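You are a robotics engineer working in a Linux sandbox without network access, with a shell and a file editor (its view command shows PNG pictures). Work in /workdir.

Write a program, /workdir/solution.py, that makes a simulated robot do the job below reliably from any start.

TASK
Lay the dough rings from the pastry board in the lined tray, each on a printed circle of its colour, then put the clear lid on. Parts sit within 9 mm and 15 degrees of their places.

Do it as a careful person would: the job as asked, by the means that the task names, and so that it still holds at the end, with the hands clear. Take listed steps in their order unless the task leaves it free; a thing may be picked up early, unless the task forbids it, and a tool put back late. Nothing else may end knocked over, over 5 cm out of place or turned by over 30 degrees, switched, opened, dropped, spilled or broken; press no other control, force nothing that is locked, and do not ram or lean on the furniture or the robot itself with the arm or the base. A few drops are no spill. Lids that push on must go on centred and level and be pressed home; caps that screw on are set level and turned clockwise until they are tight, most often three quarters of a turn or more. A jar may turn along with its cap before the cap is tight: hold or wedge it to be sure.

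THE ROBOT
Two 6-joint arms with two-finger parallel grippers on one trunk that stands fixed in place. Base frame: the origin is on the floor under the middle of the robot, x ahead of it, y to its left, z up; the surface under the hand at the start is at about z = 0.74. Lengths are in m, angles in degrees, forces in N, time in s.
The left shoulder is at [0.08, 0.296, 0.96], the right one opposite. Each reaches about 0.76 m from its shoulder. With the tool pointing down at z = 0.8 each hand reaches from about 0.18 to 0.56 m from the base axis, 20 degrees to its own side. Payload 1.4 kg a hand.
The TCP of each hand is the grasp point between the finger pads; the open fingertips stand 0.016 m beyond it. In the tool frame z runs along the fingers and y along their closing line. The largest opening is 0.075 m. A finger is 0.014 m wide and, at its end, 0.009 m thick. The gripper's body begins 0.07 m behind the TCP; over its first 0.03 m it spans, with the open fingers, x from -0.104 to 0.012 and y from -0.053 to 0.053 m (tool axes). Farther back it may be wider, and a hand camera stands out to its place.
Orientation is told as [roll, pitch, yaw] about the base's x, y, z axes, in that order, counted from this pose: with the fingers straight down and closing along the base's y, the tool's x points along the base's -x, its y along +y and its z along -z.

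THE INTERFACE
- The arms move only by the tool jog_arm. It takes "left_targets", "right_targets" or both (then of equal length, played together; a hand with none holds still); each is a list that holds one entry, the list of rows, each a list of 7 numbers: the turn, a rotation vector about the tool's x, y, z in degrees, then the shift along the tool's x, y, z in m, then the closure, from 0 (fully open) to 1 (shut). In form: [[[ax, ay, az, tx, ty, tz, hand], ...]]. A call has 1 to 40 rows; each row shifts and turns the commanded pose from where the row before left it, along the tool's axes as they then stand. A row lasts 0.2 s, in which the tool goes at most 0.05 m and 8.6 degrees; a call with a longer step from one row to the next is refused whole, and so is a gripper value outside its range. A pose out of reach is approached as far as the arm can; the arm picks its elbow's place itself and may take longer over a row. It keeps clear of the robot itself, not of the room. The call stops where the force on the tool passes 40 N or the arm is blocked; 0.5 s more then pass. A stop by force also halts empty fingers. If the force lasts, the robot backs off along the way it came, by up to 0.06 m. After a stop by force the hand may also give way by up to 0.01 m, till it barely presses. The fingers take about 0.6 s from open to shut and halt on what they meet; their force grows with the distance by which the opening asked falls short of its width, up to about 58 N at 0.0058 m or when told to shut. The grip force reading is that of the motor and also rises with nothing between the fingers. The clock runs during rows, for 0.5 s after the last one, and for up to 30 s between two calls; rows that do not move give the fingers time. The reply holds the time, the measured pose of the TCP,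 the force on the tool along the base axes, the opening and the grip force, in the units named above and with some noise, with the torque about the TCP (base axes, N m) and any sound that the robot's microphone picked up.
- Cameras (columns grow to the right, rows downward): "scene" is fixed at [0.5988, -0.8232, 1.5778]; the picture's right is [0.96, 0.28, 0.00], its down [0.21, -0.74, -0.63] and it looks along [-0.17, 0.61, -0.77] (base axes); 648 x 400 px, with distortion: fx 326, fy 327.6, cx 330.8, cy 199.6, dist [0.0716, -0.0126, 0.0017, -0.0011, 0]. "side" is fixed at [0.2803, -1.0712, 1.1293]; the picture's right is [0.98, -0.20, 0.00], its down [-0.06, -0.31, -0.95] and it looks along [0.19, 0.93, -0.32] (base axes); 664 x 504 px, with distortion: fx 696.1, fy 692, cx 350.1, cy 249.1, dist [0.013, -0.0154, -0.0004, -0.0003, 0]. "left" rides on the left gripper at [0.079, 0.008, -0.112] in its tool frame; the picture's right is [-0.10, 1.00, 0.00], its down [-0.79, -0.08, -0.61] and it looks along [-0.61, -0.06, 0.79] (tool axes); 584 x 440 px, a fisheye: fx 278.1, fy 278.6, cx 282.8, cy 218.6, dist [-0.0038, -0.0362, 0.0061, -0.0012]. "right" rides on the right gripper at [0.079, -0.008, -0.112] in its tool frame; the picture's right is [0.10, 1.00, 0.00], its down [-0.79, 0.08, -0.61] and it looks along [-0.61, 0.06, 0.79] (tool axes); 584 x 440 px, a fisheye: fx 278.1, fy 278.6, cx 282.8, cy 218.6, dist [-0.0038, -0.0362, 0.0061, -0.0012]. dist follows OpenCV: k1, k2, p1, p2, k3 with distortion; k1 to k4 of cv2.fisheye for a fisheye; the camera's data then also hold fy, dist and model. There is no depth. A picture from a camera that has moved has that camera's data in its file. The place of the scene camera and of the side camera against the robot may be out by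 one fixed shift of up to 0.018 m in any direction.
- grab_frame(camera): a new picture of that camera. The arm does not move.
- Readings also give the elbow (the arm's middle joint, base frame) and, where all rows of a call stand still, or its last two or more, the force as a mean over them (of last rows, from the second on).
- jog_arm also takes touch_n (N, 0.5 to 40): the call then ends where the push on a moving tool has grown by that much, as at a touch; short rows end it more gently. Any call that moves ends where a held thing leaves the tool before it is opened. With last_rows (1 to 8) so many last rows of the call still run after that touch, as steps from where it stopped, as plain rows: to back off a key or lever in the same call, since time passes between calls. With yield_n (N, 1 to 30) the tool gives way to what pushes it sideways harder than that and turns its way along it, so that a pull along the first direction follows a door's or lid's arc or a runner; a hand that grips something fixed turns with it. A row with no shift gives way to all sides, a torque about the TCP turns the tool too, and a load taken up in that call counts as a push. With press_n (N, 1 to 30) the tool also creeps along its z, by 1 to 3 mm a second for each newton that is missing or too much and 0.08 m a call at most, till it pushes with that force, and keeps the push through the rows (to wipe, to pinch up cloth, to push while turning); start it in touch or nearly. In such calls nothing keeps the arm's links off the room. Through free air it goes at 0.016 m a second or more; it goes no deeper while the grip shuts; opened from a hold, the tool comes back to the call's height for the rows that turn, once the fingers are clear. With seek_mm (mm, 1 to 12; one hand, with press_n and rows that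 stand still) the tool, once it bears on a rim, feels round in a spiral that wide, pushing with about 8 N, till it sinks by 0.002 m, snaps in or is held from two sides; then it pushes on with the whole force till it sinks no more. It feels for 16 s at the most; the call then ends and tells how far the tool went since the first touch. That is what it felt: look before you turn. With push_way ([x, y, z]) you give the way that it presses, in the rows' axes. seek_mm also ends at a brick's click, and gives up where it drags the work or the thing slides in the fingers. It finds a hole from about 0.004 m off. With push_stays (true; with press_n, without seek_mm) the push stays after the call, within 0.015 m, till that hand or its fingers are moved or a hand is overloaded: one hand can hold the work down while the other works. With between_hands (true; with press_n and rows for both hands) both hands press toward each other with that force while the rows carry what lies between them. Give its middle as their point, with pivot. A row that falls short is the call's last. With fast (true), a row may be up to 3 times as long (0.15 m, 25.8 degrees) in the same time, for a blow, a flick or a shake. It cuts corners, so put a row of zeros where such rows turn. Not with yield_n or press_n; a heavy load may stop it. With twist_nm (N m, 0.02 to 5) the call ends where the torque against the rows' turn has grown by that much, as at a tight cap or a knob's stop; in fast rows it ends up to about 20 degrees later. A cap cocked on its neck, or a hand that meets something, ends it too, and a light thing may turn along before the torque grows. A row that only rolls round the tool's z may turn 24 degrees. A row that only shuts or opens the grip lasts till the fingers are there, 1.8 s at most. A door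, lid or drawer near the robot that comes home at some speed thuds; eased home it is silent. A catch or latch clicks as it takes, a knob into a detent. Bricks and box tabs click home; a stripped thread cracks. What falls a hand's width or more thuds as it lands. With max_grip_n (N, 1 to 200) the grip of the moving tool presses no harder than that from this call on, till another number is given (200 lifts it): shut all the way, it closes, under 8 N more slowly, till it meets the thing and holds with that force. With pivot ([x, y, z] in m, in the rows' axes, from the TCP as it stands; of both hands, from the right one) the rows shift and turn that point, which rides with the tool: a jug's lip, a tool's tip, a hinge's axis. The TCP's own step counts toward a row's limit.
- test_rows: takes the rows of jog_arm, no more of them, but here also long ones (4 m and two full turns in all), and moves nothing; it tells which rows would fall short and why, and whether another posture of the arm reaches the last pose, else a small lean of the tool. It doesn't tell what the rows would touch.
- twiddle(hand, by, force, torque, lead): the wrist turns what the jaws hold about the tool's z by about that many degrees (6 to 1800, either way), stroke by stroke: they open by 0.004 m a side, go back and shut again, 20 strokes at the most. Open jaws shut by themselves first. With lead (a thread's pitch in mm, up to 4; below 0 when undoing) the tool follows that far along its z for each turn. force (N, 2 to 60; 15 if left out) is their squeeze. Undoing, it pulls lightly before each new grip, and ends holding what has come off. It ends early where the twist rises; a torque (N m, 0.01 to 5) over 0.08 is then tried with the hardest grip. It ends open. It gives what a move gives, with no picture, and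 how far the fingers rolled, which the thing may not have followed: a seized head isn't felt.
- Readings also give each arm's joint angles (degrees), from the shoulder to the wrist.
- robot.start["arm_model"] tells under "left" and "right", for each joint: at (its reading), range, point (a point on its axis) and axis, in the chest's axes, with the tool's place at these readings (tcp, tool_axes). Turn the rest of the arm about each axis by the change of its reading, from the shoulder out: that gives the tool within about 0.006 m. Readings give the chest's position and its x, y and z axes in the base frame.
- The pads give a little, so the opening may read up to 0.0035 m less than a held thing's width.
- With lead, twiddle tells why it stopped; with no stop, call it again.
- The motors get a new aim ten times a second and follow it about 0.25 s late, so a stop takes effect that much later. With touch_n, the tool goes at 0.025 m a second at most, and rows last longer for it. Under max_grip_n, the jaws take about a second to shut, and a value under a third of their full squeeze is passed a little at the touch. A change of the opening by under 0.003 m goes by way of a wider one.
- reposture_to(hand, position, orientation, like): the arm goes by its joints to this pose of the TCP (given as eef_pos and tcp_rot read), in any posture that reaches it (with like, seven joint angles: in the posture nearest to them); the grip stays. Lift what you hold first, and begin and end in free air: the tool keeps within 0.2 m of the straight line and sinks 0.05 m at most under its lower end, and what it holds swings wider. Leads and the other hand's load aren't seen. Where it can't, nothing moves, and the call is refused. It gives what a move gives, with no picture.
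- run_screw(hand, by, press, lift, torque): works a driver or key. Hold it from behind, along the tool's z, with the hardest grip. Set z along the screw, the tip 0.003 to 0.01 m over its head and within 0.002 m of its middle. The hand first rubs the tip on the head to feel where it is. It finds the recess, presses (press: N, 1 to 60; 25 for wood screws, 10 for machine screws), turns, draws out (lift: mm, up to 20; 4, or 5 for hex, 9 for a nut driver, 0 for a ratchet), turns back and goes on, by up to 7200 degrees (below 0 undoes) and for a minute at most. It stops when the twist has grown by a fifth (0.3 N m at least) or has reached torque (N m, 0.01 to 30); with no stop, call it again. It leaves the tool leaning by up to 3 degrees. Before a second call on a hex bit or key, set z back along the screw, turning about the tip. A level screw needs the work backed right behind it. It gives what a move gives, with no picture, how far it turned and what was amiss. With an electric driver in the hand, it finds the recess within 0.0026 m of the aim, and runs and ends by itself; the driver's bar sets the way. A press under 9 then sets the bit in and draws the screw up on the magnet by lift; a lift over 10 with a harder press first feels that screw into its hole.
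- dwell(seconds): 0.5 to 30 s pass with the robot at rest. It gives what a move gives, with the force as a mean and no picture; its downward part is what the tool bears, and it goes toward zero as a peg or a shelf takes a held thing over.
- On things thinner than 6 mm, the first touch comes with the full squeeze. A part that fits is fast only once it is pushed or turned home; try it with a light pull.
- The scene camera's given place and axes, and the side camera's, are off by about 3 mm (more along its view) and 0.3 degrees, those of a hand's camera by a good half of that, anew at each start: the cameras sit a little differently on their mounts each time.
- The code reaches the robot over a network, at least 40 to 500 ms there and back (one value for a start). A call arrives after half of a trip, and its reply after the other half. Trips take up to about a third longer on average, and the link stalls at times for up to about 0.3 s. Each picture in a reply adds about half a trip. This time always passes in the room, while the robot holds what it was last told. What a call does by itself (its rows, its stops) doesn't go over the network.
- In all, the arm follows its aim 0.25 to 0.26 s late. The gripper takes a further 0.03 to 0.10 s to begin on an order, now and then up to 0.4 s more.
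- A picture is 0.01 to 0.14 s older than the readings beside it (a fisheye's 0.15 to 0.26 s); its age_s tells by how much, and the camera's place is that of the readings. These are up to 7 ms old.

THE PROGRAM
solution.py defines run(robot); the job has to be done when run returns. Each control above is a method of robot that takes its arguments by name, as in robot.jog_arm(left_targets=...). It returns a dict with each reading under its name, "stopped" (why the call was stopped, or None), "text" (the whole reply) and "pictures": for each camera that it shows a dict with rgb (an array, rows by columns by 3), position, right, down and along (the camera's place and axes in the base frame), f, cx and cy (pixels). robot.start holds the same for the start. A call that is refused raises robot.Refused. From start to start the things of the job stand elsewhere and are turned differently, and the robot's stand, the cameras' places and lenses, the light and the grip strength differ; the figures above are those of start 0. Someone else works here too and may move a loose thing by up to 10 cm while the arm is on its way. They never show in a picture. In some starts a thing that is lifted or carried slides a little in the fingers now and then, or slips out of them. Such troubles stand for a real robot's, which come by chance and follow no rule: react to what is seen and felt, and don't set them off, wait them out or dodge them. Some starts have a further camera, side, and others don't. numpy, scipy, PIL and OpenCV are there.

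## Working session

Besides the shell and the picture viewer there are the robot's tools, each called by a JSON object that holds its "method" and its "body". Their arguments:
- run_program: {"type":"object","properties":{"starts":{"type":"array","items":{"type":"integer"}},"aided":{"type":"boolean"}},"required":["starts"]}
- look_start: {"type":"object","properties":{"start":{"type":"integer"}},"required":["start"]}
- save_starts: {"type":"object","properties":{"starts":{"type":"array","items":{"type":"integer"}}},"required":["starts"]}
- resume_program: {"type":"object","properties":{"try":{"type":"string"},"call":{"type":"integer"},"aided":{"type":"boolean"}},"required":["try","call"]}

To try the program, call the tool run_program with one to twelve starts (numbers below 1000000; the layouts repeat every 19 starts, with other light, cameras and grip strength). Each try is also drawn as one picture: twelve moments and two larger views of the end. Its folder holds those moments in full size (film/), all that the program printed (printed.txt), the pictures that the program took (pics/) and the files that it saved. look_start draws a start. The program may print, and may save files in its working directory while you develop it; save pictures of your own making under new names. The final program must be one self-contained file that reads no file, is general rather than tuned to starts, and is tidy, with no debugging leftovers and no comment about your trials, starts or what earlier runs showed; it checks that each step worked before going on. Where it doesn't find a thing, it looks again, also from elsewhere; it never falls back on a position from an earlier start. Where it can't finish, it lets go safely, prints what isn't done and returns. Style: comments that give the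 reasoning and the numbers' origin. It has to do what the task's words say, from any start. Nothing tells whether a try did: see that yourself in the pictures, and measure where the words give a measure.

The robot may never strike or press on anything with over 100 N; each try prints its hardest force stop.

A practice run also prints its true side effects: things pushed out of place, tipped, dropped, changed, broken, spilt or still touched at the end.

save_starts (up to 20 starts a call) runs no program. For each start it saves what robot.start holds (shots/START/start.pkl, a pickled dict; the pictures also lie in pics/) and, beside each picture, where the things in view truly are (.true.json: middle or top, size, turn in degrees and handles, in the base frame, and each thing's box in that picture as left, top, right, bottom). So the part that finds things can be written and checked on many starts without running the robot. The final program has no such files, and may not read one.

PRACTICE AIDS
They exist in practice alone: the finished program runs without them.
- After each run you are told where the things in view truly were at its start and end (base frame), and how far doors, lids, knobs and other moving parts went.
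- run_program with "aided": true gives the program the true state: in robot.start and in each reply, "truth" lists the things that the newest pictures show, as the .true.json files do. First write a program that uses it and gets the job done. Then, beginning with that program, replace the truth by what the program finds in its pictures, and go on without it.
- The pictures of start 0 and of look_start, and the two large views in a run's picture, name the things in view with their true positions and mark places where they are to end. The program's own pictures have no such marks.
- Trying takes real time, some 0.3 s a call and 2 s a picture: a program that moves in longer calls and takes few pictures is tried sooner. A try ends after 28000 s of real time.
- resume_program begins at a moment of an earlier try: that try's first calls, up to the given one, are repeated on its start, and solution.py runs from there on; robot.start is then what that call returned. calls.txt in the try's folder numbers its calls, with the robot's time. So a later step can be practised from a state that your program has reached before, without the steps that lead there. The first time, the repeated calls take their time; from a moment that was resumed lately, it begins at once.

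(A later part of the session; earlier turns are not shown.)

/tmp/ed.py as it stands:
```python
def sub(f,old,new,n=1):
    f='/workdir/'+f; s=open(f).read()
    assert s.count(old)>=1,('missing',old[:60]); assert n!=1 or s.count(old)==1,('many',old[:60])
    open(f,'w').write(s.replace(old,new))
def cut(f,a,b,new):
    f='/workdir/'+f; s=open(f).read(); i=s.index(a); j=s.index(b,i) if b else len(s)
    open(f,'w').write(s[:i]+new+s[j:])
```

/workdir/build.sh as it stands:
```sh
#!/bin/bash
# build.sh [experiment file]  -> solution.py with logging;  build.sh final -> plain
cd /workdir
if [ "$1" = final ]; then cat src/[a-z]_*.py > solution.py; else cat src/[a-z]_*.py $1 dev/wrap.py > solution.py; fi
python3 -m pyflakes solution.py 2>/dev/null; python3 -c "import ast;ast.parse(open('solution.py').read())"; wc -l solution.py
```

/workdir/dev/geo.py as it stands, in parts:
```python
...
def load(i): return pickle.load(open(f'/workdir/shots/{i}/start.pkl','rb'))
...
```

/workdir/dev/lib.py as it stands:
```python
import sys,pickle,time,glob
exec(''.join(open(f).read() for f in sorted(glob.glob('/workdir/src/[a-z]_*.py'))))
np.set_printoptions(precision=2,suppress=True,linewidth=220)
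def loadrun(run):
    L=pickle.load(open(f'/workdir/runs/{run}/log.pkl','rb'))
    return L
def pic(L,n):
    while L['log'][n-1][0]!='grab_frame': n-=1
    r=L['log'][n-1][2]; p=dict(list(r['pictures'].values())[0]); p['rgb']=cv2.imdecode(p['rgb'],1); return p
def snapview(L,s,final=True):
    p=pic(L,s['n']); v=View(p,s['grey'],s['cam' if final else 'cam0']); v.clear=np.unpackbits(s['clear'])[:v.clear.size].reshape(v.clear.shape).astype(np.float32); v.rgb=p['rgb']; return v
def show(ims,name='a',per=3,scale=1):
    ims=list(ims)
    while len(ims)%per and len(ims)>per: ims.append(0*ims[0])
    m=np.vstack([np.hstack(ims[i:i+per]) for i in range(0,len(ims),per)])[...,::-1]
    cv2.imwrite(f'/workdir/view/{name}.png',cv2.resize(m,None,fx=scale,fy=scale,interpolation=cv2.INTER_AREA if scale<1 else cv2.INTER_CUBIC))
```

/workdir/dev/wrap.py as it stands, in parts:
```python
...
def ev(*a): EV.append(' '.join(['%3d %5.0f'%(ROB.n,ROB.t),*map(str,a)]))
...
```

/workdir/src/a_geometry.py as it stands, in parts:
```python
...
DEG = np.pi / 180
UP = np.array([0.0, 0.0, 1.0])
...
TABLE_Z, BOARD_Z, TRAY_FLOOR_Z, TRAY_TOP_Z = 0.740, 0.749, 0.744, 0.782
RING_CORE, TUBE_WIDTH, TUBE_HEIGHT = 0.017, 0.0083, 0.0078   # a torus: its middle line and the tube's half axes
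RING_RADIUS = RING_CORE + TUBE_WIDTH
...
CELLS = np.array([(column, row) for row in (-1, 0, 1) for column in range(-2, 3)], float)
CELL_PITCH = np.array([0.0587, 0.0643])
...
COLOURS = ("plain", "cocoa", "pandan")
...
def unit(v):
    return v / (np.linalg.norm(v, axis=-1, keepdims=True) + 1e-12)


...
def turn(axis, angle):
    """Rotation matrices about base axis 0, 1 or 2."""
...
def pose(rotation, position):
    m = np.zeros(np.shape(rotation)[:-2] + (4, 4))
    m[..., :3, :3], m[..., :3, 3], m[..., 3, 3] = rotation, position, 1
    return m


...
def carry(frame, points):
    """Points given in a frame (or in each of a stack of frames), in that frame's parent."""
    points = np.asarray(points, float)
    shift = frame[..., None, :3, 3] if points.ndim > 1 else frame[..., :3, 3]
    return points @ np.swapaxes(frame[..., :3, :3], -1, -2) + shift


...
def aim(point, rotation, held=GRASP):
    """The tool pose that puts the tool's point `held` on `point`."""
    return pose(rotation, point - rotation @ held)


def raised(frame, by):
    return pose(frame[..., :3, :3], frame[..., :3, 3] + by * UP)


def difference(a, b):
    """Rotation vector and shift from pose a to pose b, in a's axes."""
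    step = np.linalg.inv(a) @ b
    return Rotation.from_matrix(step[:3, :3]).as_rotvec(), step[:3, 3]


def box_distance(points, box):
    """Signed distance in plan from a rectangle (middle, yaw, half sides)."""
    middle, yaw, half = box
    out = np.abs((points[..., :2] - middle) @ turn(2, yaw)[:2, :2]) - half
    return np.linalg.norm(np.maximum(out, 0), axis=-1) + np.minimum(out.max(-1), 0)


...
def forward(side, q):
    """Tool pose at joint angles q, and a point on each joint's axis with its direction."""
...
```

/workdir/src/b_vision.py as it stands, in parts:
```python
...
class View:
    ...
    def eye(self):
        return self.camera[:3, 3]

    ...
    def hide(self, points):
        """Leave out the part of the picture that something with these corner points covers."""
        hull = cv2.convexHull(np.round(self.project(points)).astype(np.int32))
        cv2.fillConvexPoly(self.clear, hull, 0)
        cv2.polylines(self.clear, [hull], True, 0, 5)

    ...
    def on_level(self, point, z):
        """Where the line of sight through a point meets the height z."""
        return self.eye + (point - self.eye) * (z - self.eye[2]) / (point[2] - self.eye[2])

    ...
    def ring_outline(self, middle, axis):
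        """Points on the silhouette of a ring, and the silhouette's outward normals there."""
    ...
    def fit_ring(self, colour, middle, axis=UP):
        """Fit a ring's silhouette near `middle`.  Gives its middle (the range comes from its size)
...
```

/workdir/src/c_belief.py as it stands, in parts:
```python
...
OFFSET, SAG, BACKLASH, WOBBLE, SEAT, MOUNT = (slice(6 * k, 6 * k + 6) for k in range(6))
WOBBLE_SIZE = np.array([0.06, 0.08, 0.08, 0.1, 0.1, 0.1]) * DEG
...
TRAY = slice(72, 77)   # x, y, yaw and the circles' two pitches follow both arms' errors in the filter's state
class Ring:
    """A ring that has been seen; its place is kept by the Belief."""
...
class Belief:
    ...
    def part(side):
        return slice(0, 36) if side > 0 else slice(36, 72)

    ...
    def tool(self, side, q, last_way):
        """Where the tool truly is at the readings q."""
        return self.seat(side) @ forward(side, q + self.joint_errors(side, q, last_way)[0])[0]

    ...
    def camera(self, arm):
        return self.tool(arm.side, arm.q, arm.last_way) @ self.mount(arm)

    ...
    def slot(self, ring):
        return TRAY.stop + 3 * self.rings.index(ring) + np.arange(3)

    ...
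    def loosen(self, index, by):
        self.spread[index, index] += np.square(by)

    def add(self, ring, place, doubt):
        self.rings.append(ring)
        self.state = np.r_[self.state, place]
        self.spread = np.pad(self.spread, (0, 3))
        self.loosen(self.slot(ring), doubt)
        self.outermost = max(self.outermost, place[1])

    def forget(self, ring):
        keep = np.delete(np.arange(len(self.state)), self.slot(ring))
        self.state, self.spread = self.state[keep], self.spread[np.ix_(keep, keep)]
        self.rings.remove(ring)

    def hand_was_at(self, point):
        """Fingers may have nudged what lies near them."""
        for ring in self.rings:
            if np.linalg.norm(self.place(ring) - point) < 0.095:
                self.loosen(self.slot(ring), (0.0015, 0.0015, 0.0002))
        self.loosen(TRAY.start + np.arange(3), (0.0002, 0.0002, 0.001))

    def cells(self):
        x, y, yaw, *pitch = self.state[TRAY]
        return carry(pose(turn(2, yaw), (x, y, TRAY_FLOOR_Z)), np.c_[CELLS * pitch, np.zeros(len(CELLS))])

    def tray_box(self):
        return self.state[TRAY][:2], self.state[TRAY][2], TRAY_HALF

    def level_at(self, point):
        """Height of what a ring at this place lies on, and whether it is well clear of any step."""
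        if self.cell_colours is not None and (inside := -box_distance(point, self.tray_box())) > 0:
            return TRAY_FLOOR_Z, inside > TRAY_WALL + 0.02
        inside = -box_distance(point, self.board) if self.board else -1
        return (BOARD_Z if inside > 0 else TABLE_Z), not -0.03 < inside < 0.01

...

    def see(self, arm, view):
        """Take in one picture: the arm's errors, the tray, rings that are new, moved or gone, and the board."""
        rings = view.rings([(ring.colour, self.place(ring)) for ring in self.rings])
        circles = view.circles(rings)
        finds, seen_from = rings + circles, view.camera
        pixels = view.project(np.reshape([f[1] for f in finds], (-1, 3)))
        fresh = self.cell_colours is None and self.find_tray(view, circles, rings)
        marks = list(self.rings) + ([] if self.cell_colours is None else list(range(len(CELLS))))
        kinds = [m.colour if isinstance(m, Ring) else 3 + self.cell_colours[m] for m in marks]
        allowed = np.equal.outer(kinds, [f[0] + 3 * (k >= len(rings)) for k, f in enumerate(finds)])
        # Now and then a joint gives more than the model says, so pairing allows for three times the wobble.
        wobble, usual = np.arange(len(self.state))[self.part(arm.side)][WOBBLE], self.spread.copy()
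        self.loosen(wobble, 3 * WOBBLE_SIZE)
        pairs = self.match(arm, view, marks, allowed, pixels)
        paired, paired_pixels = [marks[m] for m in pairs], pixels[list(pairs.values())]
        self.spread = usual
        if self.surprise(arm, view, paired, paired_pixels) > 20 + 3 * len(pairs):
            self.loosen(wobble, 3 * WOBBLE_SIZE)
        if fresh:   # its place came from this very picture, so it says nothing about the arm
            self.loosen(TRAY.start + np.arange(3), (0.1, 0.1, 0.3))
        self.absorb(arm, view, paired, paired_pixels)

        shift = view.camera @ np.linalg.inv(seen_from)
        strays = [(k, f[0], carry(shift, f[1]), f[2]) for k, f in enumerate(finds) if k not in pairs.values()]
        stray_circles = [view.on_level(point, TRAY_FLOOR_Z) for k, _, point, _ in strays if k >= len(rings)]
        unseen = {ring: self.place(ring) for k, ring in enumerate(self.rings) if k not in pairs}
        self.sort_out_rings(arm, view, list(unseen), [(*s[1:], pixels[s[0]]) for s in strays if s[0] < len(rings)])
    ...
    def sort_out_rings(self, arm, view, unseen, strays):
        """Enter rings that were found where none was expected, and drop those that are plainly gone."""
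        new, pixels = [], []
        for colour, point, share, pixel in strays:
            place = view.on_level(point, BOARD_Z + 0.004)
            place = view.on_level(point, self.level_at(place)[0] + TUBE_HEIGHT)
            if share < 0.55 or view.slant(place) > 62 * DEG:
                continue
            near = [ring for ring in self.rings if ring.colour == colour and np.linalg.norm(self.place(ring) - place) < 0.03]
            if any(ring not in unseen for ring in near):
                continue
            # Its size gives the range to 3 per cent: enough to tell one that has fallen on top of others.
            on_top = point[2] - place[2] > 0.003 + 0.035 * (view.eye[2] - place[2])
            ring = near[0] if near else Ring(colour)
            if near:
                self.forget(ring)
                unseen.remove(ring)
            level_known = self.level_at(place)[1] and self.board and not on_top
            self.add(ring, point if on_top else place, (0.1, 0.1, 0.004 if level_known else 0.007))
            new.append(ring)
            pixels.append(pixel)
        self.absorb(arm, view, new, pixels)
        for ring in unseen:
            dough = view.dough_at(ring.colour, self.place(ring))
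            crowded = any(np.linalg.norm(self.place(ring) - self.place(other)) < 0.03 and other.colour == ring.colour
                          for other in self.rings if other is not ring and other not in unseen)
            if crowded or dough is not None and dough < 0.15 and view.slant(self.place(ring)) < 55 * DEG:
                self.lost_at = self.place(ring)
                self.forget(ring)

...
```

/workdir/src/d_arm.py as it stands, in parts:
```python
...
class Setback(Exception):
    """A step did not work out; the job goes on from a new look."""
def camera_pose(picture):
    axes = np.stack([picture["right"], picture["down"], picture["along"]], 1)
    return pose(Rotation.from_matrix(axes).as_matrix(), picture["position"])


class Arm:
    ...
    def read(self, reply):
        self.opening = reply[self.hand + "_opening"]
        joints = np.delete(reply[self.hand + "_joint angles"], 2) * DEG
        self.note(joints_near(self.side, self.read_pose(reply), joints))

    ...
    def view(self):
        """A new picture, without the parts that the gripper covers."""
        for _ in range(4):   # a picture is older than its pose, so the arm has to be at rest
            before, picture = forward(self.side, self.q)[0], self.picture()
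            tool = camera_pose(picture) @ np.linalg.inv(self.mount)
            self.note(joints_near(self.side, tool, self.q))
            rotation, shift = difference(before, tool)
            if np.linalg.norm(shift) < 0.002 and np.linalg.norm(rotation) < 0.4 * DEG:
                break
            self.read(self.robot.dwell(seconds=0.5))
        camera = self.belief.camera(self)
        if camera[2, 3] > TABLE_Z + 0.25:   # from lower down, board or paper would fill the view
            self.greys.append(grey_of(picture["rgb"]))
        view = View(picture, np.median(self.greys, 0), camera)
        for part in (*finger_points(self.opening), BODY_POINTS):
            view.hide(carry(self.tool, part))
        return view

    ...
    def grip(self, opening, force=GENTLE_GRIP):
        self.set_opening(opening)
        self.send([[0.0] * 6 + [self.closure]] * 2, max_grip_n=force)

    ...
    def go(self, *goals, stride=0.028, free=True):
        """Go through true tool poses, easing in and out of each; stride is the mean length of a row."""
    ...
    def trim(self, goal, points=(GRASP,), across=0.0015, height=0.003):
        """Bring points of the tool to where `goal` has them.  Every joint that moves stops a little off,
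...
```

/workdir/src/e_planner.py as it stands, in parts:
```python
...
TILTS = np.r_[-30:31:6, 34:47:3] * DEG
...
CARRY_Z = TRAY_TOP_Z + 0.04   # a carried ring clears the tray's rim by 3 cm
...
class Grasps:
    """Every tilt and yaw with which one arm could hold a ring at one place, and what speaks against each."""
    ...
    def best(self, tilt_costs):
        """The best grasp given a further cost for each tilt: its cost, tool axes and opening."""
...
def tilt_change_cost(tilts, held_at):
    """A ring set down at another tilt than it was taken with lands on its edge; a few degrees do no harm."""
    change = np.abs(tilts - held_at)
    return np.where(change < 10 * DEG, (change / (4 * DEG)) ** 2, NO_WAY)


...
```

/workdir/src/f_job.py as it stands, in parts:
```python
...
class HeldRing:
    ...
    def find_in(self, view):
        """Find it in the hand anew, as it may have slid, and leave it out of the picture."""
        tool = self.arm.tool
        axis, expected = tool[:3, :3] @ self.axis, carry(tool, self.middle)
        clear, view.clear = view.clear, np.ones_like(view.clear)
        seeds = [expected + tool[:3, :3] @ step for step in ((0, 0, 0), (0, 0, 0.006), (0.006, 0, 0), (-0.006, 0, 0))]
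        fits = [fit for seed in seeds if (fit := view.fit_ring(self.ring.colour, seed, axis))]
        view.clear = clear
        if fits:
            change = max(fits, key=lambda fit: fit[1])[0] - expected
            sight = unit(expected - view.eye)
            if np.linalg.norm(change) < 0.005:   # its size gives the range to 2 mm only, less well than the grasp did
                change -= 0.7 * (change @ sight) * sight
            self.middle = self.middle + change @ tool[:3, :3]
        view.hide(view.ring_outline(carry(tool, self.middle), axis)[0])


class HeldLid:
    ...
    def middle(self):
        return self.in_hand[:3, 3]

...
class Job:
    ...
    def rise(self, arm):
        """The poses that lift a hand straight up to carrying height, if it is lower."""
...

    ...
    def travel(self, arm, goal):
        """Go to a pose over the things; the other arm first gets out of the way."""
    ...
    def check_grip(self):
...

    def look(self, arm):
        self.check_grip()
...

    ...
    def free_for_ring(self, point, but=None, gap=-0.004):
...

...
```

```bash
cd /workdir && python3 -c "
import json,glob
f=sorted(glob.glob('shots/0/pics/*right*.true.json')+glob.glob('shots/0/*right*.true.json'))[0]; d=json.load(open(f)); print(f); print(json.dumps(d)[:900])"; cat dev/layouts.py; grep -h "laid off\|OFFS" runs/010_start48/events.txt runs/010_start45/events.txt | awk '{$1=$2="";print}' | tr '\n' ' '
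```

```text
shots/0/pics/000_right.true.json
{"time_s": 0.0, "things": [{"name": "lined tray", "centre": [0.454, -0.203, 0.761], "size": [0.257, 0.358, 0.042], "yaw": -90.0, "tilt": 0, "foot_top_z": [0.74, 0.782], "box": [91, 56, 312, 298]}, {"name": "plain dough ring", "centre": [0.267, 0.255, 0.757], "size": [0.051, 0.052, 0.016], "yaw": -88.0, "tilt": 0, "foot_top_z": [0.749, 0.765], "box": [503, 103, 536, 148]}, {"name": "plain dough ring", "centre": [0.417, -0.009, 0.757], "size": [0.051, 0.052, 0.016], "yaw": 1.0, "tilt": 0, "foot_top_z": [0.749, 0.765], "box": [328, 169, 368, 207]}, {"name": "plain dough ring", "centre": [0.344, 0.304, 0.748], "size": [0.051, 0.052, 0.016], "yaw": 10.0, "tilt": 0, "foot_top_z": [0.74, 0.756], "box": [506, 155, 531, 189]}, {"name": "plain dough ring", "centre": [0.287, 0.079, 0.757], "size": [0.051, 0.052, 0.016], "yaw": -136.0, "tilt": 0, "foot_top_z": [0.749, 0.765], "box": [410, 82, 456, 1
from lib import *
import json
out={}; ims=[]
for i in range(19):
    th={}
    for k in (i,i+19):
        for f in glob.glob(f'/workdir/shots/{k}/pics/*.true.json'):
            for t in json.load(open(f))['things']:
                if not any(n==t['name'] and np.linalg.norm(np.array(c)-t['centre'])<.02 for n,c in th): th[(t['name'],tuple(t['centre']))]=t
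    T=list(th.values())
    s=pickle.load(open(f'/workdir/shots/{i}/start.pkl','rb')); p=s['pictures']['scene']
    x,y=np.meshgrid(np.arange(0.1,0.9,.0025),np.arange(.6,-.7,-.0025)); P=np.stack([x,y,0*x+.749],-1)
    C=camera_pose(p); loc=(P-C[:3,3])@C[:3,:3]
    px=cv2.projectPoints(loc.reshape(-1,3),np.zeros(3),np.zeros(3),np.array([[p['f'],0,p['cx']],[0,p['fy'],p['cy']],[0,0,1.]]),np.array(p['dist'],float))[0].reshape(*x.shape,2).astype(np.float32)
    im=cv2.remap(p['rgb'],px[...,0],px[...,1],cv2.INTER_LINEAR)
    rings=[(COLOURS.index(t['name'].split()[0]),t['centre']) for t in T if 'ring' in t['name']]
    tr=[t for t in T if 'tray' in t['name']][0]
    out[i]=dict(rings=rings,tray=(tr['centre'],tr['yaw']),names={t['name'] for t in T})
    for c,q in rings: cv2.circle(im,(int((q[0]-.1)/.0025),int((.6-q[1])/.0025)),10,(255,0,0) if q[2]<.75 else (0,0,255),1)
    cv2.circle(im,(int((.06-.1)/.0025),int((.6-.3)/.0025)),int(.68/.0025),(255,255,0),1)
    cv2.putText(im,str(i),(5,20),0,.7,(255,255,255),2); ims.append(im)
    print(i,len(rings),out[i]['tray'],out[i]['names'] if i==0 else '')
pickle.dump(out,open('layouts.pkl','wb'))
show(ims,per=7,scale=.85)
  laid off [-3.9 -3. -0. ]   laid off [ 0.4 4.1 -0.1]   laid off [-1.7 3.5 -0.1]   laid off [1.4 5.8 0.1]   laid off [-7.4 1.2 -1.1]   laid off [ 5. -8.8 0.9]   laid off [ 4.7 -12.5 1.7]   laid off [ 4.1 -4.6 0.5]   laid off [-3.9 -5.5 -1.5]   laid off [ 4.8 -3.2 1.1]   laid off [6. 0.2 0.2]   laid off [ 3.9 2.1 -0. ]   laid off [-3.1 3. -0. ]   laid off [-1.9 8.2 -0.9]   laid off [-3.6 2.6 -0. ]   laid off [5.6 5.3 1.3]   laid off [-4.3 -1.8 0.4]   laid off [ 0.5 -4.8 -0.1]   laid off [-3.7 -4.3 -0.2]   laid off [9.3 3.4 1.1]   laid off [ 6.5 -1.1 0. ]   laid off [-2.1 -5.3 -0.1]   laid off [-4.6 -3. -0.1]   laid off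 [5.3 2.9 0.1]   OFFS [-1 3 0] [-1 1 0] [-1 1 0] [ 1 2 -1] [-2 0 2] [-3 -2 -1] [4 1 0] [ 1 -2 0] [1 0 0] [-1 2 -2] [-2 -2 1] [1 1 2] [-3 -1 2] [-2 -1 -1] [ 1 1 -1]   laid off [4.8 2.2 0. ]   laid off [ 3.2 0.2 -0.1]   laid off [-5.9 -2.3 -0.3]   laid off [-8.2 -0.8 -0.6]   laid off [4. 2.6 0.4]   laid off [-2.7 -2.8 -0.3]   laid off [3.4 7.3 1.2]   laid off [-5.7 -2.9 -0.5]   laid off [ 2.2 -10.1 1.6]   laid off [4.5 5.9 0.6]   laid off [ 1.1 -5.8 0.5]   laid off [ 1.1 -2.2 0.2]   laid off [3.9 4.1 0.2]   laid off [6.7 9.1 0.7]   laid off [-4.8 -2.4 -0.1]   laid off [3.6 1.9 0. ]   laid off [-4.4 -2.6 -0.3]   laid off [ 0.6 -2.9 0.4]   laid off [1. 7.5 1.2]   laid off [ 6.3 -0.7 0.6]   laid off [-1.2 -3.6 0.1]   laid off [-5.5 -2.6 -0.4]   OFFS [1 1 0] [1 0 0] [4 2 0] [ 1 0 -4] [2 4 1] [-5 -1 0] [4 3 1] [ 0 -3 1] [4 3 0] [-2 0 0] [0 0 0] [-1 1 0] [1 6 1] [ 3 -1 1] [-2 0 -1] 
```

```bash
cd /workdir && python3 - <<'E'
exec(open('/tmp/ed.py').read())
# fix 4
cut('src/d_arm.py','        for _ in range(4):   # a picture is older','        camera = self.belief.camera(self)','''        for tries_left in (3, 2, 1, 0):   # a picture is older than its pose, so the arm has to be at rest
            picture = self.picture()
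            rotation, shift = difference(forward(self.side, self.q)[0] @ self.mount, camera_pose(picture))
            if not tries_left or np.linalg.norm(shift) < 0.0035 and np.linalg.norm(rotation) < 0.4 * DEG:
                break
            self.read(self.robot.dwell(seconds=0.5))
''')
# fix 2
cut('src/f_job.py','        fits = [fit for seed in seeds','        view.hide(view.ring_outline(carry(tool, self.middle)','''        fits = [fit for seed in seeds if (fit := view.fit_ring(self.ring.colour, seed, axis)) and fit[1] > 0.45]
        view.clear = clear
        if fits:
            # The picture gives a line of sight; the ring is put on it where a slide, mostly downward, explains it best.
            sight = unit(max(fits, key=lambda fit: fit[1])[0] - view.eye)
            slide = np.diag([1, 1, 2]) ** 2
            weighed = np.linalg.solve(slide, sight)
            seen = view.eye + sight * (weighed @ (expected - view.eye)) / (weighed @ sight)
            self.middle = carry(np.linalg.inv(tool), seen)
''')
# fix 3
cut('src/c_belief.py','            # Its size gives the range to 3 per cent','            new.append(ring)','''            ring = near[0] if near else Ring(colour)
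            if near:
                self.forget(ring)
                unseen.remove(ring)
            # Two rings can't overlap on one level, so one that does lies on top of the other.
            on_top = any(np.linalg.norm(self.place(other) - place) < 2 * RING_RADIUS - 0.012
                         for other in self.rings if other not in unseen)
            if on_top:
                place = view.on_level(point, place[2] + 1.5 * TUBE_HEIGHT)
            self.add(ring, place, (0.1, 0.1, 0.003 if self.level_at(place)[1] and self.board and not on_top else 0.007))
''')
# fix 5
cut('src/c_belief.py','    def hand_was_at','    def cells(self)','''    def tray_may_have_moved(self, by):
        """The light tray slides when a finger meets its wall, and takes the rings in it along."""
        if self.cell_colours is None:
            return
        motions = np.zeros((len(self.state), 3))
        motions[TRAY][:3] = np.eye(3)
        for ring in self.rings:
            if box_distance(place := self.place(ring), self.tray_box()) < 0:
                motions[self.slot(ring)] = np.c_[np.eye(3)[:, :2], np.cross(UP, place - self.cells().mean(0))]
        motions *= by, by, by / 0.25
        self.spread = self.spread + motions @ motions.T

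    def hand_was_at(self, point):
        """Fingers may have nudged what lies near them."""
        for ring in self.rings:
            if np.linalg.norm(self.place(ring) - point) < 0.095:
                self.loosen(self.slot(ring), (0.0015, 0.0015, 0.0002))
        if box_distance(point, self.tray_box()) < 0.04:
            self.tray_may_have_moved(0.001)

''')
sub('src/c_belief.py','''        # Now and then a joint gives more than the model says, so pairing allows for three times the wobble.
        wobble, usual = np.arange(len(self.state))[self.part(arm.side)][WOBBLE], self.spread.copy()
        self.loosen(wobble, 3 * WOBBLE_SIZE)
''','''        usual = self.spread.copy()
        self.expect_worse(arm)
''')
sub('src/c_belief.py','''> 20 + 3 * len(pairs):
            self.loosen(wobble, 3 * WOBBLE_SIZE)
''','''> 20 + 3 * len(pairs):
            self.expect_worse(arm)
''')
sub('src/c_belief.py','''    def see(self, arm, view):''','''    def expect_worse(self, arm):
        """Now and then a joint gives more than the model says, or the tray has had a push."""
        self.loosen(np.arange(len(self.state))[self.part(arm.side)][WOBBLE], 3 * WOBBLE_SIZE)
        self.tray_may_have_moved(0.003)

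    def see(self, arm, view):''')
E
cat > dev/exp_lay.py <<'E'

# ---- experiment: where does the laying error come from
def truth_rings(): return [(COLOURS.index(t['name'].split()[0]),np.array(t['centre']),t['tilt']) for t in ROB.truth if 'ring' in t['name']]
def true_cells(B):
    t=[t for t in ROB.truth if 'tray' in t['name']]
    if t: true_cells.last=t[0]
    t=true_cells.last; yaw=(t['yaw']+90)*DEG; yaw=(yaw+np.pi/2)%np.pi-np.pi/2
    return carry(pose(turn(2,yaw),(*t['centre'][:2],TRAY_FLOOR_Z+TUBE_HEIGHT)),np.c_[CELLS*CELL_PITCH,np.zeros(15)])
def report(job,tag,arm,colour,believed,fresh=True):
    B=job.belief
    if fresh: arm.picture()
    cells=B.cells()+TUBE_HEIGHT*UP; k=np.linalg.norm((cells-believed)[:,:2],axis=1).argmin(); tc=true_cells(B)[k]
    guess=believed-cells[k]+tc; R=[r for r in truth_rings() if r[0]==colour]
    if not R: return
    r=min(R,key=lambda r:np.linalg.norm(r[1]-guess)); yaw=np.arctan2(-arm.tool[0,1],arm.tool[1,1]); H=turn(2,yaw)
    ev('  X',tag,'cell',k,'believed',(believed-cells[k])@H*1000,'true',(r[1]-tc)@H*1000,'tilt',r[2],'tray',(tc-cells[k])*1000)
def lay_x(self, target):
        held, arm, belief = self.held, self.held.arm, self.belief
        planned = target()
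        _, rotation, opening = Grasps(belief, arm, planned).best(tilt_change_cost(TILTS, held.tilt))
        self.travel(arm, raised(aim(planned, rotation, held.middle), CARRY_Z - planned[2]))
        rep=lambda tag,fresh=True: report(self,tag,arm,held.ring.colour,carry(arm.tool,held.middle),fresh)
        m0=held.middle.copy()
        for height in (0.025, 0.004):
            self.look(arm)
            if belief.cell_colours is None or np.linalg.norm(target() - planned) > 0.015 or not self.free_for_ring(target()):
                raise Setback("the place for a ring has moved or is taken")
            rep('look',False)
            goal = aim(target(), rotation, held.middle)
            arm.go(raised(goal, height), stride=0.012)
        report(self,'m0  ',arm,held.ring.colour,carry(arm.tool,m0))
        rep('4mm ',False)
        arm.trim(raised(goal, 0.003), [held.middle])
        arm.go(raised(arm.tool, goal[2, 3] - arm.tool[2, 3]), free=False)
        self.check_grip()
        rep('down')
        place = carry(arm.tool, held.middle) * (1, 1, 0) + planned[2] * UP
        arm.grip(opening)
        rep('open')
        self.held = None
        belief.hand_was_at(place)
        belief.add(held.ring, place, (0.003, 0.003, 0.0015))
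        arm.go(*self.rise(arm), stride=0.015)
        self.look(arm)
        if held.ring in belief.rings: report(self,'up  ',arm,held.ring.colour,belief.place(held.ring),False)
        lay_x.n+=1
        if lay_x.n>=8: raise RuntimeError('enough')
lay_x.n=0
Job.lay=lay_x
E
./build.sh dev/exp_lay.py
```

```text
1807 solution.py
```

{"method": "run_program", "body": {"starts": [0,1,3,5,8,9], "aided": true}}

```text
start 0: the program ran to its end; ended at 332 s after 188 calls; force stops 0; side effects: none; picture: runs/011_start0/film.png
truly, at the start (base frame, m): lined tray middle [0.454, -0.203, 0.761], turned -90.0 degrees; plain dough ring middle [0.267, 0.255, 0.757], turned -88.0 degrees; plain dough ring middle [0.417, -0.009, 0.757], turned 1.0 degrees; plain dough ring middle [0.344, 0.304, 0.748], turned 10.0 degrees; plain dough ring middle [0.287, 0.079, 0.757], turned -136.0 degrees; plain dough ring middle [0.636, -0.022, 0.748], turned 149.0 degrees; cocoa dough ring middle [0.358, 0.223, 0.757], turned -2.0 degrees; cocoa dough ring middle [0.502, -0.013, 0.757], turned -143.0 degrees; cocoa dough ring middle [0.288, 0.151, 0.757], turned 157.0 degrees; cocoa dough ring middle [0.359, 0.078, 0.757], turned 132.0 degrees; cocoa dough ring middle [0.436, 0.176, 0.757], turned -47.0 degrees; pandan dough ring middle [0.287, 0.007, 0.757], turned -69.0 degrees; pandan dough ring middle [0.478, 0.31, 0.748], turned -128.0 degrees; pandan dough ring middle [0.688, 0.164, 0.748], turned 67.0 degrees; pandan dough ring middle [0.666, 0.252, 0.748], turned 47.0 degrees; pandan dough ring middle [0.431, 0.079, 0.757], turned 40.0 degrees
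truly, at the end (base frame, m): lined tray middle [0.455, -0.205, 0.761], turned -91.0 degrees; plain dough ring middle [0.267, 0.255, 0.757], turned -88.0 degrees; plain dough ring middle [0.572, -0.142, 0.752], turned 3.0 degrees; plain dough ring middle [0.344, 0.304, 0.748], turned 10.0 degrees; plain dough ring middle [0.514, -0.142, 0.752], turned 172.0 degrees; plain dough ring middle [0.636, -0.022, 0.748], turned 149.0 degrees; cocoa dough ring middle [0.358, 0.224, 0.757], turned -2.0 degrees; cocoa dough ring middle [0.57, -0.208, 0.752], turned -165.0 degrees; cocoa dough ring middle [0.396, -0.204, 0.752], turned 116.0 degrees; cocoa dough ring middle [0.513, -0.206, 0.752], turned 98.0 degrees; cocoa dough ring middle [0.454, -0.206, 0.752], turned -90.0 degrees; pandan dough ring middle [0.515, -0.268, 0.752], turned 175.0 degrees; pandan dough ring middle [0.478, 0.31, 0.748], turned -128.0 degrees; pandan dough ring middle [0.688, 0.164, 0.748], turned 67.0 degrees; pandan dough ring middle [0.666, 0.252, 0.748], turned 47.0 degrees; pandan dough ring middle [0.57, -0.272, 0.752], turned 33.0 degrees
Traceback (most recent call last):
  File "solution.py", line 1777, in run
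    try: _run(ROB)
         ~~~~^^^^^
  File "solution.py", line 1668, in run
    undone = job.work()
  File "solution.py", line 1650, in work
    if stages and not attempt(step):
                      ~~~~~~~^^^^^^
  File "solution.py", line 1794, in attempt
    try: action(*a); return True
         ~~~~~~^^^^
  File "solution.py", line 1644, in step
    elif not stages[0]():
             ~~~~~~~~~^^
  File "solution.py", line 1595, in step_with_rings
    move[2]()
    ~~~~~~~^^
  File "solution.py", line 1361, in carry_ring
    self.lay(lambda: place if cell is None else self.spot_on(cell))
    ~~~~~~~~^^^^^^^^^^^^^^^^^^^^^^^^^^^^^^^^^^^^^^^^^^^^^^^^^^^^^^^
  File "solution.py", line 1754, in lay2
    ev('LAY',(target()*1000).round(),'cost %.1f'%c,'yaw/tilt',round(np.arctan2(-R[0,1],R[1,1])/DEG),round(np.arctan2(-R[2,0],-R[2,2])/DEG),'open %.0f'%(o*1000)); lay(s,target)
                                                                                                                                                                  ~~~^^^^^^^^^^
  File "solution.py", line 1720, in lay_x
    if lay_x.n>=8: raise RuntimeError('enough')
                   ^^^^^^^^^^^^^^^^^^^^^^^^^^^^
RuntimeError: enough

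start 1: the program ran to its end; ended at 316 s after 194 calls; force stops 0; side effects: none; picture: runs/011_start1/film.png
truly, at the start (base frame, m): lined tray middle [0.42, -0.195, 0.761], turned -90.0 degrees; plain dough ring middle [0.255, 0.316, 0.748], turned 143.0 degrees; plain dough ring middle [0.539, -0.019, 0.757], turned 179.0 degrees; plain dough ring middle [0.486, 0.353, 0.748], turned 172.0 degrees; plain dough ring middle [0.287, 0.079, 0.757], turned -136.0 degrees; plain dough ring middle [0.738, 0.142, 0.748], turned -10.0 degrees; cocoa dough ring middle [0.358, 0.223, 0.757], turned -2.0 degrees; cocoa dough ring middle [0.428, -0.026, 0.757], turned -84.0 degrees; cocoa dough ring middle [0.288, 0.151, 0.757], turned 157.0 degrees; cocoa dough ring middle [0.359, 0.078, 0.757], turned 132.0 degrees; cocoa dough ring middle [0.484, 0.235, 0.757], turned -129.0 degrees; pandan dough ring middle [0.287, 0.007, 0.757], turned -69.0 degrees; pandan dough ring middle [0.63, 0.085, 0.748], turned -124.0 degrees; pandan dough ring middle [0.49, 0.137, 0.757], turned 106.0 degrees; pandan dough ring middle [0.384, 0.335, 0.748], turned 164.0 degrees; pandan dough ring middle [0.463, 0.056, 0.757], turned -32.0 degrees
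truly, at the end (base frame, m): lined tray middle [0.426, -0.195, 0.761], turned -90.0 degrees; plain dough ring middle [0.255, 0.316, 0.748], turned 143.0 degrees; plain dough ring middle [0.542, -0.135, 0.752], turned 104.0 degrees; plain dough ring middle [0.486, 0.353, 0.748], turned 172.0 degrees; plain dough ring middle [0.287, 0.079, 0.757], turned -136.0 degrees; plain dough ring middle [0.738, 0.142, 0.748], turned -10.0 degrees; cocoa dough ring middle [0.364, -0.197, 0.752], turned -79.0 degrees; cocoa dough ring middle [0.483, -0.196, 0.752], turned -125.0 degrees; cocoa dough ring middle [0.425, -0.196, 0.752], turned 116.0 degrees; cocoa dough ring middle [0.544, -0.196, 0.752], turned 91.0 degrees; cocoa dough ring middle [0.484, 0.236, 0.757], turned -129.0 degrees; pandan dough ring middle [0.484, -0.258, 0.752], turned 178.0 degrees; pandan dough ring middle [0.63, 0.085, 0.748], turned -124.0 degrees; pandan dough ring middle [0.428, -0.26, 0.752], turned 109.0 degrees; pandan dough ring middle [0.384, 0.335, 0.748], turned 164.0 degrees; pandan dough ring middle [0.538, -0.26, 0.752], turned -31.0 degrees
185 Setback: a ring is not where it was
Traceback (most recent call last):
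  File "solution.py", line 1777, in run
    try: _run(ROB)
         ~~~~^^^^^
  File "solution.py", line 1668, in run
    undone = job.work()
  File "solution.py", line 1650, in work
    if stages and not attempt(step):
                      ~~~~~~~^^^^^^
  File "solution.py", line 1794, in attempt
    try: action(*a); return True
         ~~~~~~^^^^
  File "solution.py", line 1644, in step
    elif not stages[0]():
             ~~~~~~~~~^^
  File "solution.py", line 1595, in step_with_rings
    move[2]()
    ~~~~~~~^^
  File "solution.py", line 1361, in carry_ring
    self.lay(lambda: place if cell is None else self.spot_on(cell))
    ~~~~~~~~^^^^^^^^^^^^^^^^^^^^^^^^^^^^^^^^^^^^^^^^^^^^^^^^^^^^^^^
  File "solution.py", line 1754, in lay2
    ev('LAY',(target()*1000).round(),'cost %.1f'%c,'yaw/tilt',round(np.arctan2(-R[0,1],R[1,1])/DEG),round(np.arctan2(-R[2,0],-R[2,2])/DEG),'open %.0f'%(o*1000)); lay(s,target)
                                                                                                                                                                  ~~~^^^^^^^^^^
  File "solution.py", line 1720, in lay_x
    if lay_x.n>=8: raise RuntimeError('enough')
                   ^^^^^^^^^^^^^^^^^^^^^^^^^^^^
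RuntimeError: enough

start 3: the program ran to its end; ended at 309 s after 191 calls; force stops 0; side effects: none; picture: runs/011_start3/film.png
truly, at the start (base frame, m): lined tray middle [0.509, -0.189, 0.761], turned -91.0 degrees; plain dough ring middle [0.337, 0.223, 0.757], turned 90.0 degrees; plain dough ring middle [0.409, 0.007, 0.757], turned -161.0 degrees; plain dough ring middle [0.498, 0.213, 0.757], turned -106.0 degrees; plain dough ring middle [0.337, 0.079, 0.757], turned -136.0 degrees; plain dough ring middle [0.609, 0.119, 0.753], turned -118.0 degrees; cocoa dough ring middle [0.411, 0.31, 0.748], turned -173.0 degrees; cocoa dough ring middle [0.74, 0.121, 0.748], turned 151.0 degrees; cocoa dough ring middle [0.338, 0.151, 0.757], turned 157.0 degrees; cocoa dough ring middle [0.409, 0.078, 0.757], turned 132.0 degrees; cocoa dough ring middle [0.33, 0.304, 0.748], turned -156.0 degrees; pandan dough ring middle [0.337, 0.007, 0.757], turned -69.0 degrees; pandan dough ring middle [0.505, 0.323, 0.748], turned -74.0 degrees; pandan dough ring middle [0.661, 0.011, 0.748], turned 108.0 degrees; pandan dough ring middle [0.63, 0.313, 0.748], turned -13.0 degrees; pandan dough ring middle [0.497, 0.012, 0.757], turned 168.0 degrees
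truly, at the end (base frame, m): lined tray middle [0.512, -0.19, 0.761], turned -91.0 degrees; plain dough ring middle [0.337, 0.223, 0.757], turned 90.0 degrees; plain dough ring middle [0.632, -0.126, 0.752], turned -163.0 degrees; plain dough ring middle [0.498, 0.212, 0.757], turned -106.0 degrees; plain dough ring middle [0.573, -0.126, 0.752], turned -161.0 degrees; plain dough ring middle [0.609, 0.119, 0.753], turned -118.0 degrees; cocoa dough ring middle [0.509, -0.192, 0.752], turned 122.0 degrees; cocoa dough ring middle [0.74, 0.121, 0.748], turned 151.0 degrees; cocoa dough ring middle [0.568, -0.192, 0.752], turned 98.0 degrees; cocoa dough ring middle [0.632, -0.192, 0.752], turned 95.0 degrees; cocoa dough ring middle [0.33, 0.304, 0.748], turned -156.0 degrees; pandan dough ring middle [0.627, -0.256, 0.752], turned -78.0 degrees; pandan dough ring middle [0.505, 0.323, 0.748], turned -74.0 degrees; pandan dough ring middle [0.661, 0.011, 0.748], turned 108.0 degrees; pandan dough ring middle [0.63, 0.313, 0.748], turned -13.0 degrees; pandan dough ring middle [0.567, -0.255, 0.752], turned 168.0 degrees
Traceback (most recent call last):
  File "solution.py", line 1777, in run
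    try: _run(ROB)
         ~~~~^^^^^
  File "solution.py", line 1668, in run
    undone = job.work()
  File "solution.py", line 1650, in work
    if stages and not attempt(step):
                      ~~~~~~~^^^^^^
  File "solution.py", line 1794, in attempt
    try: action(*a); return True
         ~~~~~~^^^^
  File "solution.py", line 1644, in step
    elif not stages[0]():
             ~~~~~~~~~^^
  File "solution.py", line 1595, in step_with_rings
    move[2]()
    ~~~~~~~^^
  File "solution.py", line 1361, in carry_ring
    self.lay(lambda: place if cell is None else self.spot_on(cell))
    ~~~~~~~~^^^^^^^^^^^^^^^^^^^^^^^^^^^^^^^^^^^^^^^^^^^^^^^^^^^^^^^
  File "solution.py", line 1754, in lay2
    ev('LAY',(target()*1000).round(),'cost %.1f'%c,'yaw/tilt',round(np.arctan2(-R[0,1],R[1,1])/DEG),round(np.arctan2(-R[2,0],-R[2,2])/DEG),'open %.0f'%(o*1000)); lay(s,target)
                                                                                                                                                                  ~~~^^^^^^^^^^
  File "solution.py", line 1720, in lay_x
    if lay_x.n>=8: raise RuntimeError('enough')
                   ^^^^^^^^^^^^^^^^^^^^^^^^^^^^
RuntimeError: enough

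start 5: the program ran to its end; ended at 357 s after 201 calls; force stops 0; side effects: none; picture: runs/011_start5/film.png
truly, at the start (base frame, m): lined tray middle [0.497, -0.204, 0.761], turned -88.0 degrees; plain dough ring middle [0.331, 0.312, 0.748], turned -160.0 degrees; plain dough ring middle [0.415, 0.002, 0.757], turned -159.0 degrees; plain dough ring middle [0.504, 0.108, 0.757], turned -9.0 degrees; plain dough ring middle [0.341, 0.072, 0.757], turned -134.0 degrees; plain dough ring middle [0.692, 0.039, 0.748], turned 152.0 degrees; cocoa dough ring middle [0.409, 0.218, 0.757], turned 0.0 degrees; cocoa dough ring middle [0.487, 0.003, 0.757], turned 109.0 degrees; cocoa dough ring middle [0.301, 0.173, 0.757], turned 113.0 degrees; cocoa dough ring middle [0.415, 0.327, 0.748], turned 1.0 degrees; cocoa dough ring middle [0.615, 0.324, 0.748], turned -79.0 degrees; pandan dough ring middle [0.343, 0.0, 0.757], turned -67.0 degrees; pandan dough ring middle [0.481, 0.22, 0.757], turned -92.0 degrees; pandan dough ring middle [0.676, 0.147, 0.748], turned -4.0 degrees; pandan dough ring middle [0.431, 0.106, 0.757], turned -92.0 degrees; pandan dough ring middle [0.566, -0.018, 0.757], turned 26.0 degrees
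truly, at the end (base frame, m): lined tray middle [0.497, -0.204, 0.761], turned -88.0 degrees; plain dough ring middle [0.331, 0.312, 0.748], turned -160.0 degrees; plain dough ring middle [0.415, 0.002, 0.757], turned -159.0 degrees; plain dough ring middle [0.55, -0.138, 0.752], turned 2.0 degrees; plain dough ring middle [0.612, -0.134, 0.752], turned -146.0 degrees; plain dough ring middle [0.645, 0.078, 0.748], turned 155.0 degrees; cocoa dough ring middle [0.497, -0.207, 0.752], turned -43.0 degrees; cocoa dough ring middle [0.615, -0.2, 0.752], turned 84.0 degrees; cocoa dough ring middle [0.554, -0.202, 0.752], turned 54.0 degrees; cocoa dough ring middle [0.415, 0.327, 0.748], turned 1.0 degrees; cocoa dough ring middle [0.615, 0.324, 0.748], turned -79.0 degrees; pandan dough ring middle [0.618, -0.263, 0.752], turned -151.0 degrees; pandan dough ring middle [0.482, 0.22, 0.757], turned -93.0 degrees; pandan dough ring middle [0.676, 0.147, 0.748], turned -4.0 degrees; pandan dough ring middle [0.557, -0.265, 0.752], turned -87.0 degrees; pandan dough ring middle [0.499, -0.269, 0.752], turned 73.0 degrees
Traceback (most recent call last):
  File "solution.py", line 1777, in run
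    try: _run(ROB)
         ~~~~^^^^^
  File "solution.py", line 1668, in run
    undone = job.work()
  File "solution.py", line 1650, in work
    if stages and not attempt(step):
                      ~~~~~~~^^^^^^
  File "solution.py", line 1794, in attempt
    try: action(*a); return True
         ~~~~~~^^^^
  File "solution.py", line 1644, in step
    elif not stages[0]():
             ~~~~~~~~~^^
  File "solution.py", line 1595, in step_with_rings
    move[2]()
    ~~~~~~~^^
  File "solution.py", line 1361, in carry_ring
    self.lay(lambda: place if cell is None else self.spot_on(cell))
    ~~~~~~~~^^^^^^^^^^^^^^^^^^^^^^^^^^^^^^^^^^^^^^^^^^^^^^^^^^^^^^^
  File "solution.py", line 1754, in lay2
    ev('LAY',(target()*1000).round(),'cost %.1f'%c,'yaw/tilt',round(np.arctan2(-R[0,1],R[1,1])/DEG),round(np.arctan2(-R[2,0],-R[2,2])/DEG),'open %.0f'%(o*1000)); lay(s,target)
                                                                                                                                                                  ~~~^^^^^^^^^^
  File "solution.py", line 1720, in lay_x
    if lay_x.n>=8: raise RuntimeError('enough')
                   ^^^^^^^^^^^^^^^^^^^^^^^^^^^^
RuntimeError: enough

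start 8: the program ran to its end; ended at 387 s after 193 calls; force stops 0; side effects: none; picture: runs/011_start8/film.png
truly, at the start (base frame, m): lined tray middle [0.47, -0.195, 0.761], turned -90.0 degrees; plain dough ring middle [0.337, 0.223, 0.757], turned 90.0 degrees; plain dough ring middle [0.409, 0.007, 0.757], turned -161.0 degrees; plain dough ring middle [0.481, 0.151, 0.757], turned -27.0 degrees; plain dough ring middle [0.337, 0.079, 0.757], turned -136.0 degrees; plain dough ring middle [0.513, -0.002, 0.757], turned 55.0 degrees; cocoa dough ring middle [0.408, 0.223, 0.757], turned -2.0 degrees; cocoa dough ring middle [0.688, -0.006, 0.748], turned 166.0 degrees; cocoa dough ring middle [0.338, 0.151, 0.757], turned 157.0 degrees; cocoa dough ring middle [0.409, 0.078, 0.757], turned 132.0 degrees; cocoa dough ring middle [0.701, 0.107, 0.748], turned 105.0 degrees; pandan dough ring middle [0.337, 0.007, 0.757], turned -69.0 degrees; pandan dough ring middle [0.484, 0.356, 0.748], turned -132.0 degrees; pandan dough ring middle [0.61, 0.171, 0.753], turned 1.0 degrees; pandan dough ring middle [0.397, 0.37, 0.748], turned 127.0 degrees; pandan dough ring middle [0.599, 0.351, 0.748], turned 108.0 degrees
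truly, at the end (base frame, m): lined tray middle [0.472, -0.196, 0.761], turned -90.0 degrees; plain dough ring middle [0.337, 0.224, 0.757], turned 90.0 degrees; plain dough ring middle [0.588, -0.13, 0.752], turned -162.0 degrees; plain dough ring middle [0.531, -0.132, 0.752], turned -26.0 degrees; plain dough ring middle [0.413, -0.133, 0.752], turned -148.0 degrees; plain dough ring middle [0.472, -0.133, 0.752], turned -28.0 degrees; cocoa dough ring middle [0.471, -0.196, 0.752], turned -70.0 degrees; cocoa dough ring middle [0.688, -0.006, 0.748], turned 166.0 degrees; cocoa dough ring middle [0.531, -0.195, 0.752], turned 98.0 degrees; cocoa dough ring middle [0.589, -0.196, 0.752], turned 94.0 degrees; cocoa dough ring middle [0.701, 0.107, 0.748], turned 105.0 degrees; pandan dough ring middle [0.586, -0.26, 0.752], turned -72.0 degrees; pandan dough ring middle [0.484, 0.356, 0.748], turned -132.0 degrees; pandan dough ring middle [0.611, 0.171, 0.753], turned 1.0 degrees; pandan dough ring middle [0.397, 0.37, 0.748], turned 127.0 degrees; pandan dough ring middle [0.599, 0.351, 0.748], turned 108.0 degrees
Traceback (most recent call last):
  File "solution.py", line 1777, in run
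    try: _run(ROB)
         ~~~~^^^^^
  File "solution.py", line 1668, in run
    undone = job.work()
  File "solution.py", line 1650, in work
    if stages and not attempt(step):
                      ~~~~~~~^^^^^^
  File "solution.py", line 1794, in attempt
    try: action(*a); return True
         ~~~~~~^^^^
  File "solution.py", line 1644, in step
    elif not stages[0]():
             ~~~~~~~~~^^
  File "solution.py", line 1595, in step_with_rings
    move[2]()
    ~~~~~~~^^
  File "solution.py", line 1361, in carry_ring
    self.lay(lambda: place if cell is None else self.spot_on(cell))
    ~~~~~~~~^^^^^^^^^^^^^^^^^^^^^^^^^^^^^^^^^^^^^^^^^^^^^^^^^^^^^^^
  File "solution.py", line 1754, in lay2
    ev('LAY',(target()*1000).round(),'cost %.1f'%c,'yaw/tilt',round(np.arctan2(-R[0,1],R[1,1])/DEG),round(np.arctan2(-R[2,0],-R[2,2])/DEG),'open %.0f'%(o*1000)); lay(s,target)
                                                                                                                                                                  ~~~^^^^^^^^^^
  File "solution.py", line 1720, in lay_x
    if lay_x.n>=8: raise RuntimeError('enough')
                   ^^^^^^^^^^^^^^^^^^^^^^^^^^^^
RuntimeError: enough

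start 9: the program ran to its end; ended at 354 s after 193 calls; force stops 0; side effects: none; picture: runs/011_start9/film.png
truly, at the start (base frame, m): lined tray middle [0.47, -0.195, 0.761], turned -90.0 degrees; plain dough ring middle [0.312, 0.196, 0.757], turned -68.0 degrees; plain dough ring middle [0.409, 0.007, 0.757], turned -161.0 degrees; plain dough ring middle [0.481, 0.151, 0.757], turned -27.0 degrees; plain dough ring middle [0.304, 0.089, 0.757], turned -36.0 degrees; plain dough ring middle [0.595, 0.001, 0.757], turned 170.0 degrees; cocoa dough ring middle [0.408, 0.223, 0.757], turned -2.0 degrees; cocoa dough ring middle [0.577, 0.1, 0.757], turned -98.0 degrees; cocoa dough ring middle [0.419, 0.318, 0.748], turned 95.0 degrees; cocoa dough ring middle [0.409, 0.078, 0.757], turned 132.0 degrees; cocoa dough ring middle [0.606, 0.269, 0.754], turned 131.0 degrees; pandan dough ring middle [0.312, -0.011, 0.757], turned 61.0 degrees; pandan dough ring middle [0.481, 0.223, 0.757], turned -94.0 degrees; pandan dough ring middle [0.732, 0.162, 0.748], turned 43.0 degrees; pandan dough ring middle [0.309, 0.358, 0.748], turned -63.0 degrees; pandan dough ring middle [0.687, 0.007, 0.748], turned 3.0 degrees
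truly, at the end (base frame, m): lined tray middle [0.475, -0.192, 0.761], turned -89.0 degrees; plain dough ring middle [0.416, -0.131, 0.752], turned -96.0 degrees; plain dough ring middle [0.591, -0.126, 0.752], turned -160.0 degrees; plain dough ring middle [0.535, -0.128, 0.752], turned -28.0 degrees; plain dough ring middle [0.475, -0.129, 0.752], turned -48.0 degrees; plain dough ring middle [0.595, 0.001, 0.757], turned 171.0 degrees; cocoa dough ring middle [0.533, -0.193, 0.752], turned -58.0 degrees; cocoa dough ring middle [0.475, -0.193, 0.752], turned -110.0 degrees; cocoa dough ring middle [0.419, 0.318, 0.748], turned 95.0 degrees; cocoa dough ring middle [0.591, -0.19, 0.752], turned 96.0 degrees; cocoa dough ring middle [0.607, 0.269, 0.754], turned 132.0 degrees; pandan dough ring middle [0.593, -0.255, 0.752], turned 48.0 degrees; pandan dough ring middle [0.481, 0.223, 0.757], turned -94.0 degrees; pandan dough ring middle [0.732, 0.162, 0.748], turned 43.0 degrees; pandan dough ring middle [0.309, 0.358, 0.748], turned -63.0 degrees; pandan dough ring middle [0.687, 0.007, 0.748], turned 3.0 degrees
Traceback (most recent call last):
  File "solution.py", line 1777, in run
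    try: _run(ROB)
         ~~~~^^^^^
  File "solution.py", line 1668, in run
    undone = job.work()
  File "solution.py", line 1650, in work
    if stages and not attempt(step):
                      ~~~~~~~^^^^^^
  File "solution.py", line 1794, in attempt
    try: action(*a); return True
         ~~~~~~^^^^
  File "solution.py", line 1644, in step
    elif not stages[0]():
             ~~~~~~~~~^^
  File "solution.py", line 1595, in step_with_rings
    move[2]()
    ~~~~~~~^^
  File "solution.py", line 1361, in carry_ring
    self.lay(lambda: place if cell is None else self.spot_on(cell))
    ~~~~~~~~^^^^^^^^^^^^^^^^^^^^^^^^^^^^^^^^^^^^^^^^^^^^^^^^^^^^^^^
  File "solution.py", line 1754, in lay2
    ev('LAY',(target()*1000).round(),'cost %.1f'%c,'yaw/tilt',round(np.arctan2(-R[0,1],R[1,1])/DEG),round(np.arctan2(-R[2,0],-R[2,2])/DEG),'open %.0f'%(o*1000)); lay(s,target)
                                                                                                                                                                  ~~~^^^^^^^^^^
  File "solution.py", line 1720, in lay_x
    if lay_x.n>=8: raise RuntimeError('enough')
                   ^^^^^^^^^^^^^^^^^^^^^^^^^^^^
RuntimeError: enough
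```

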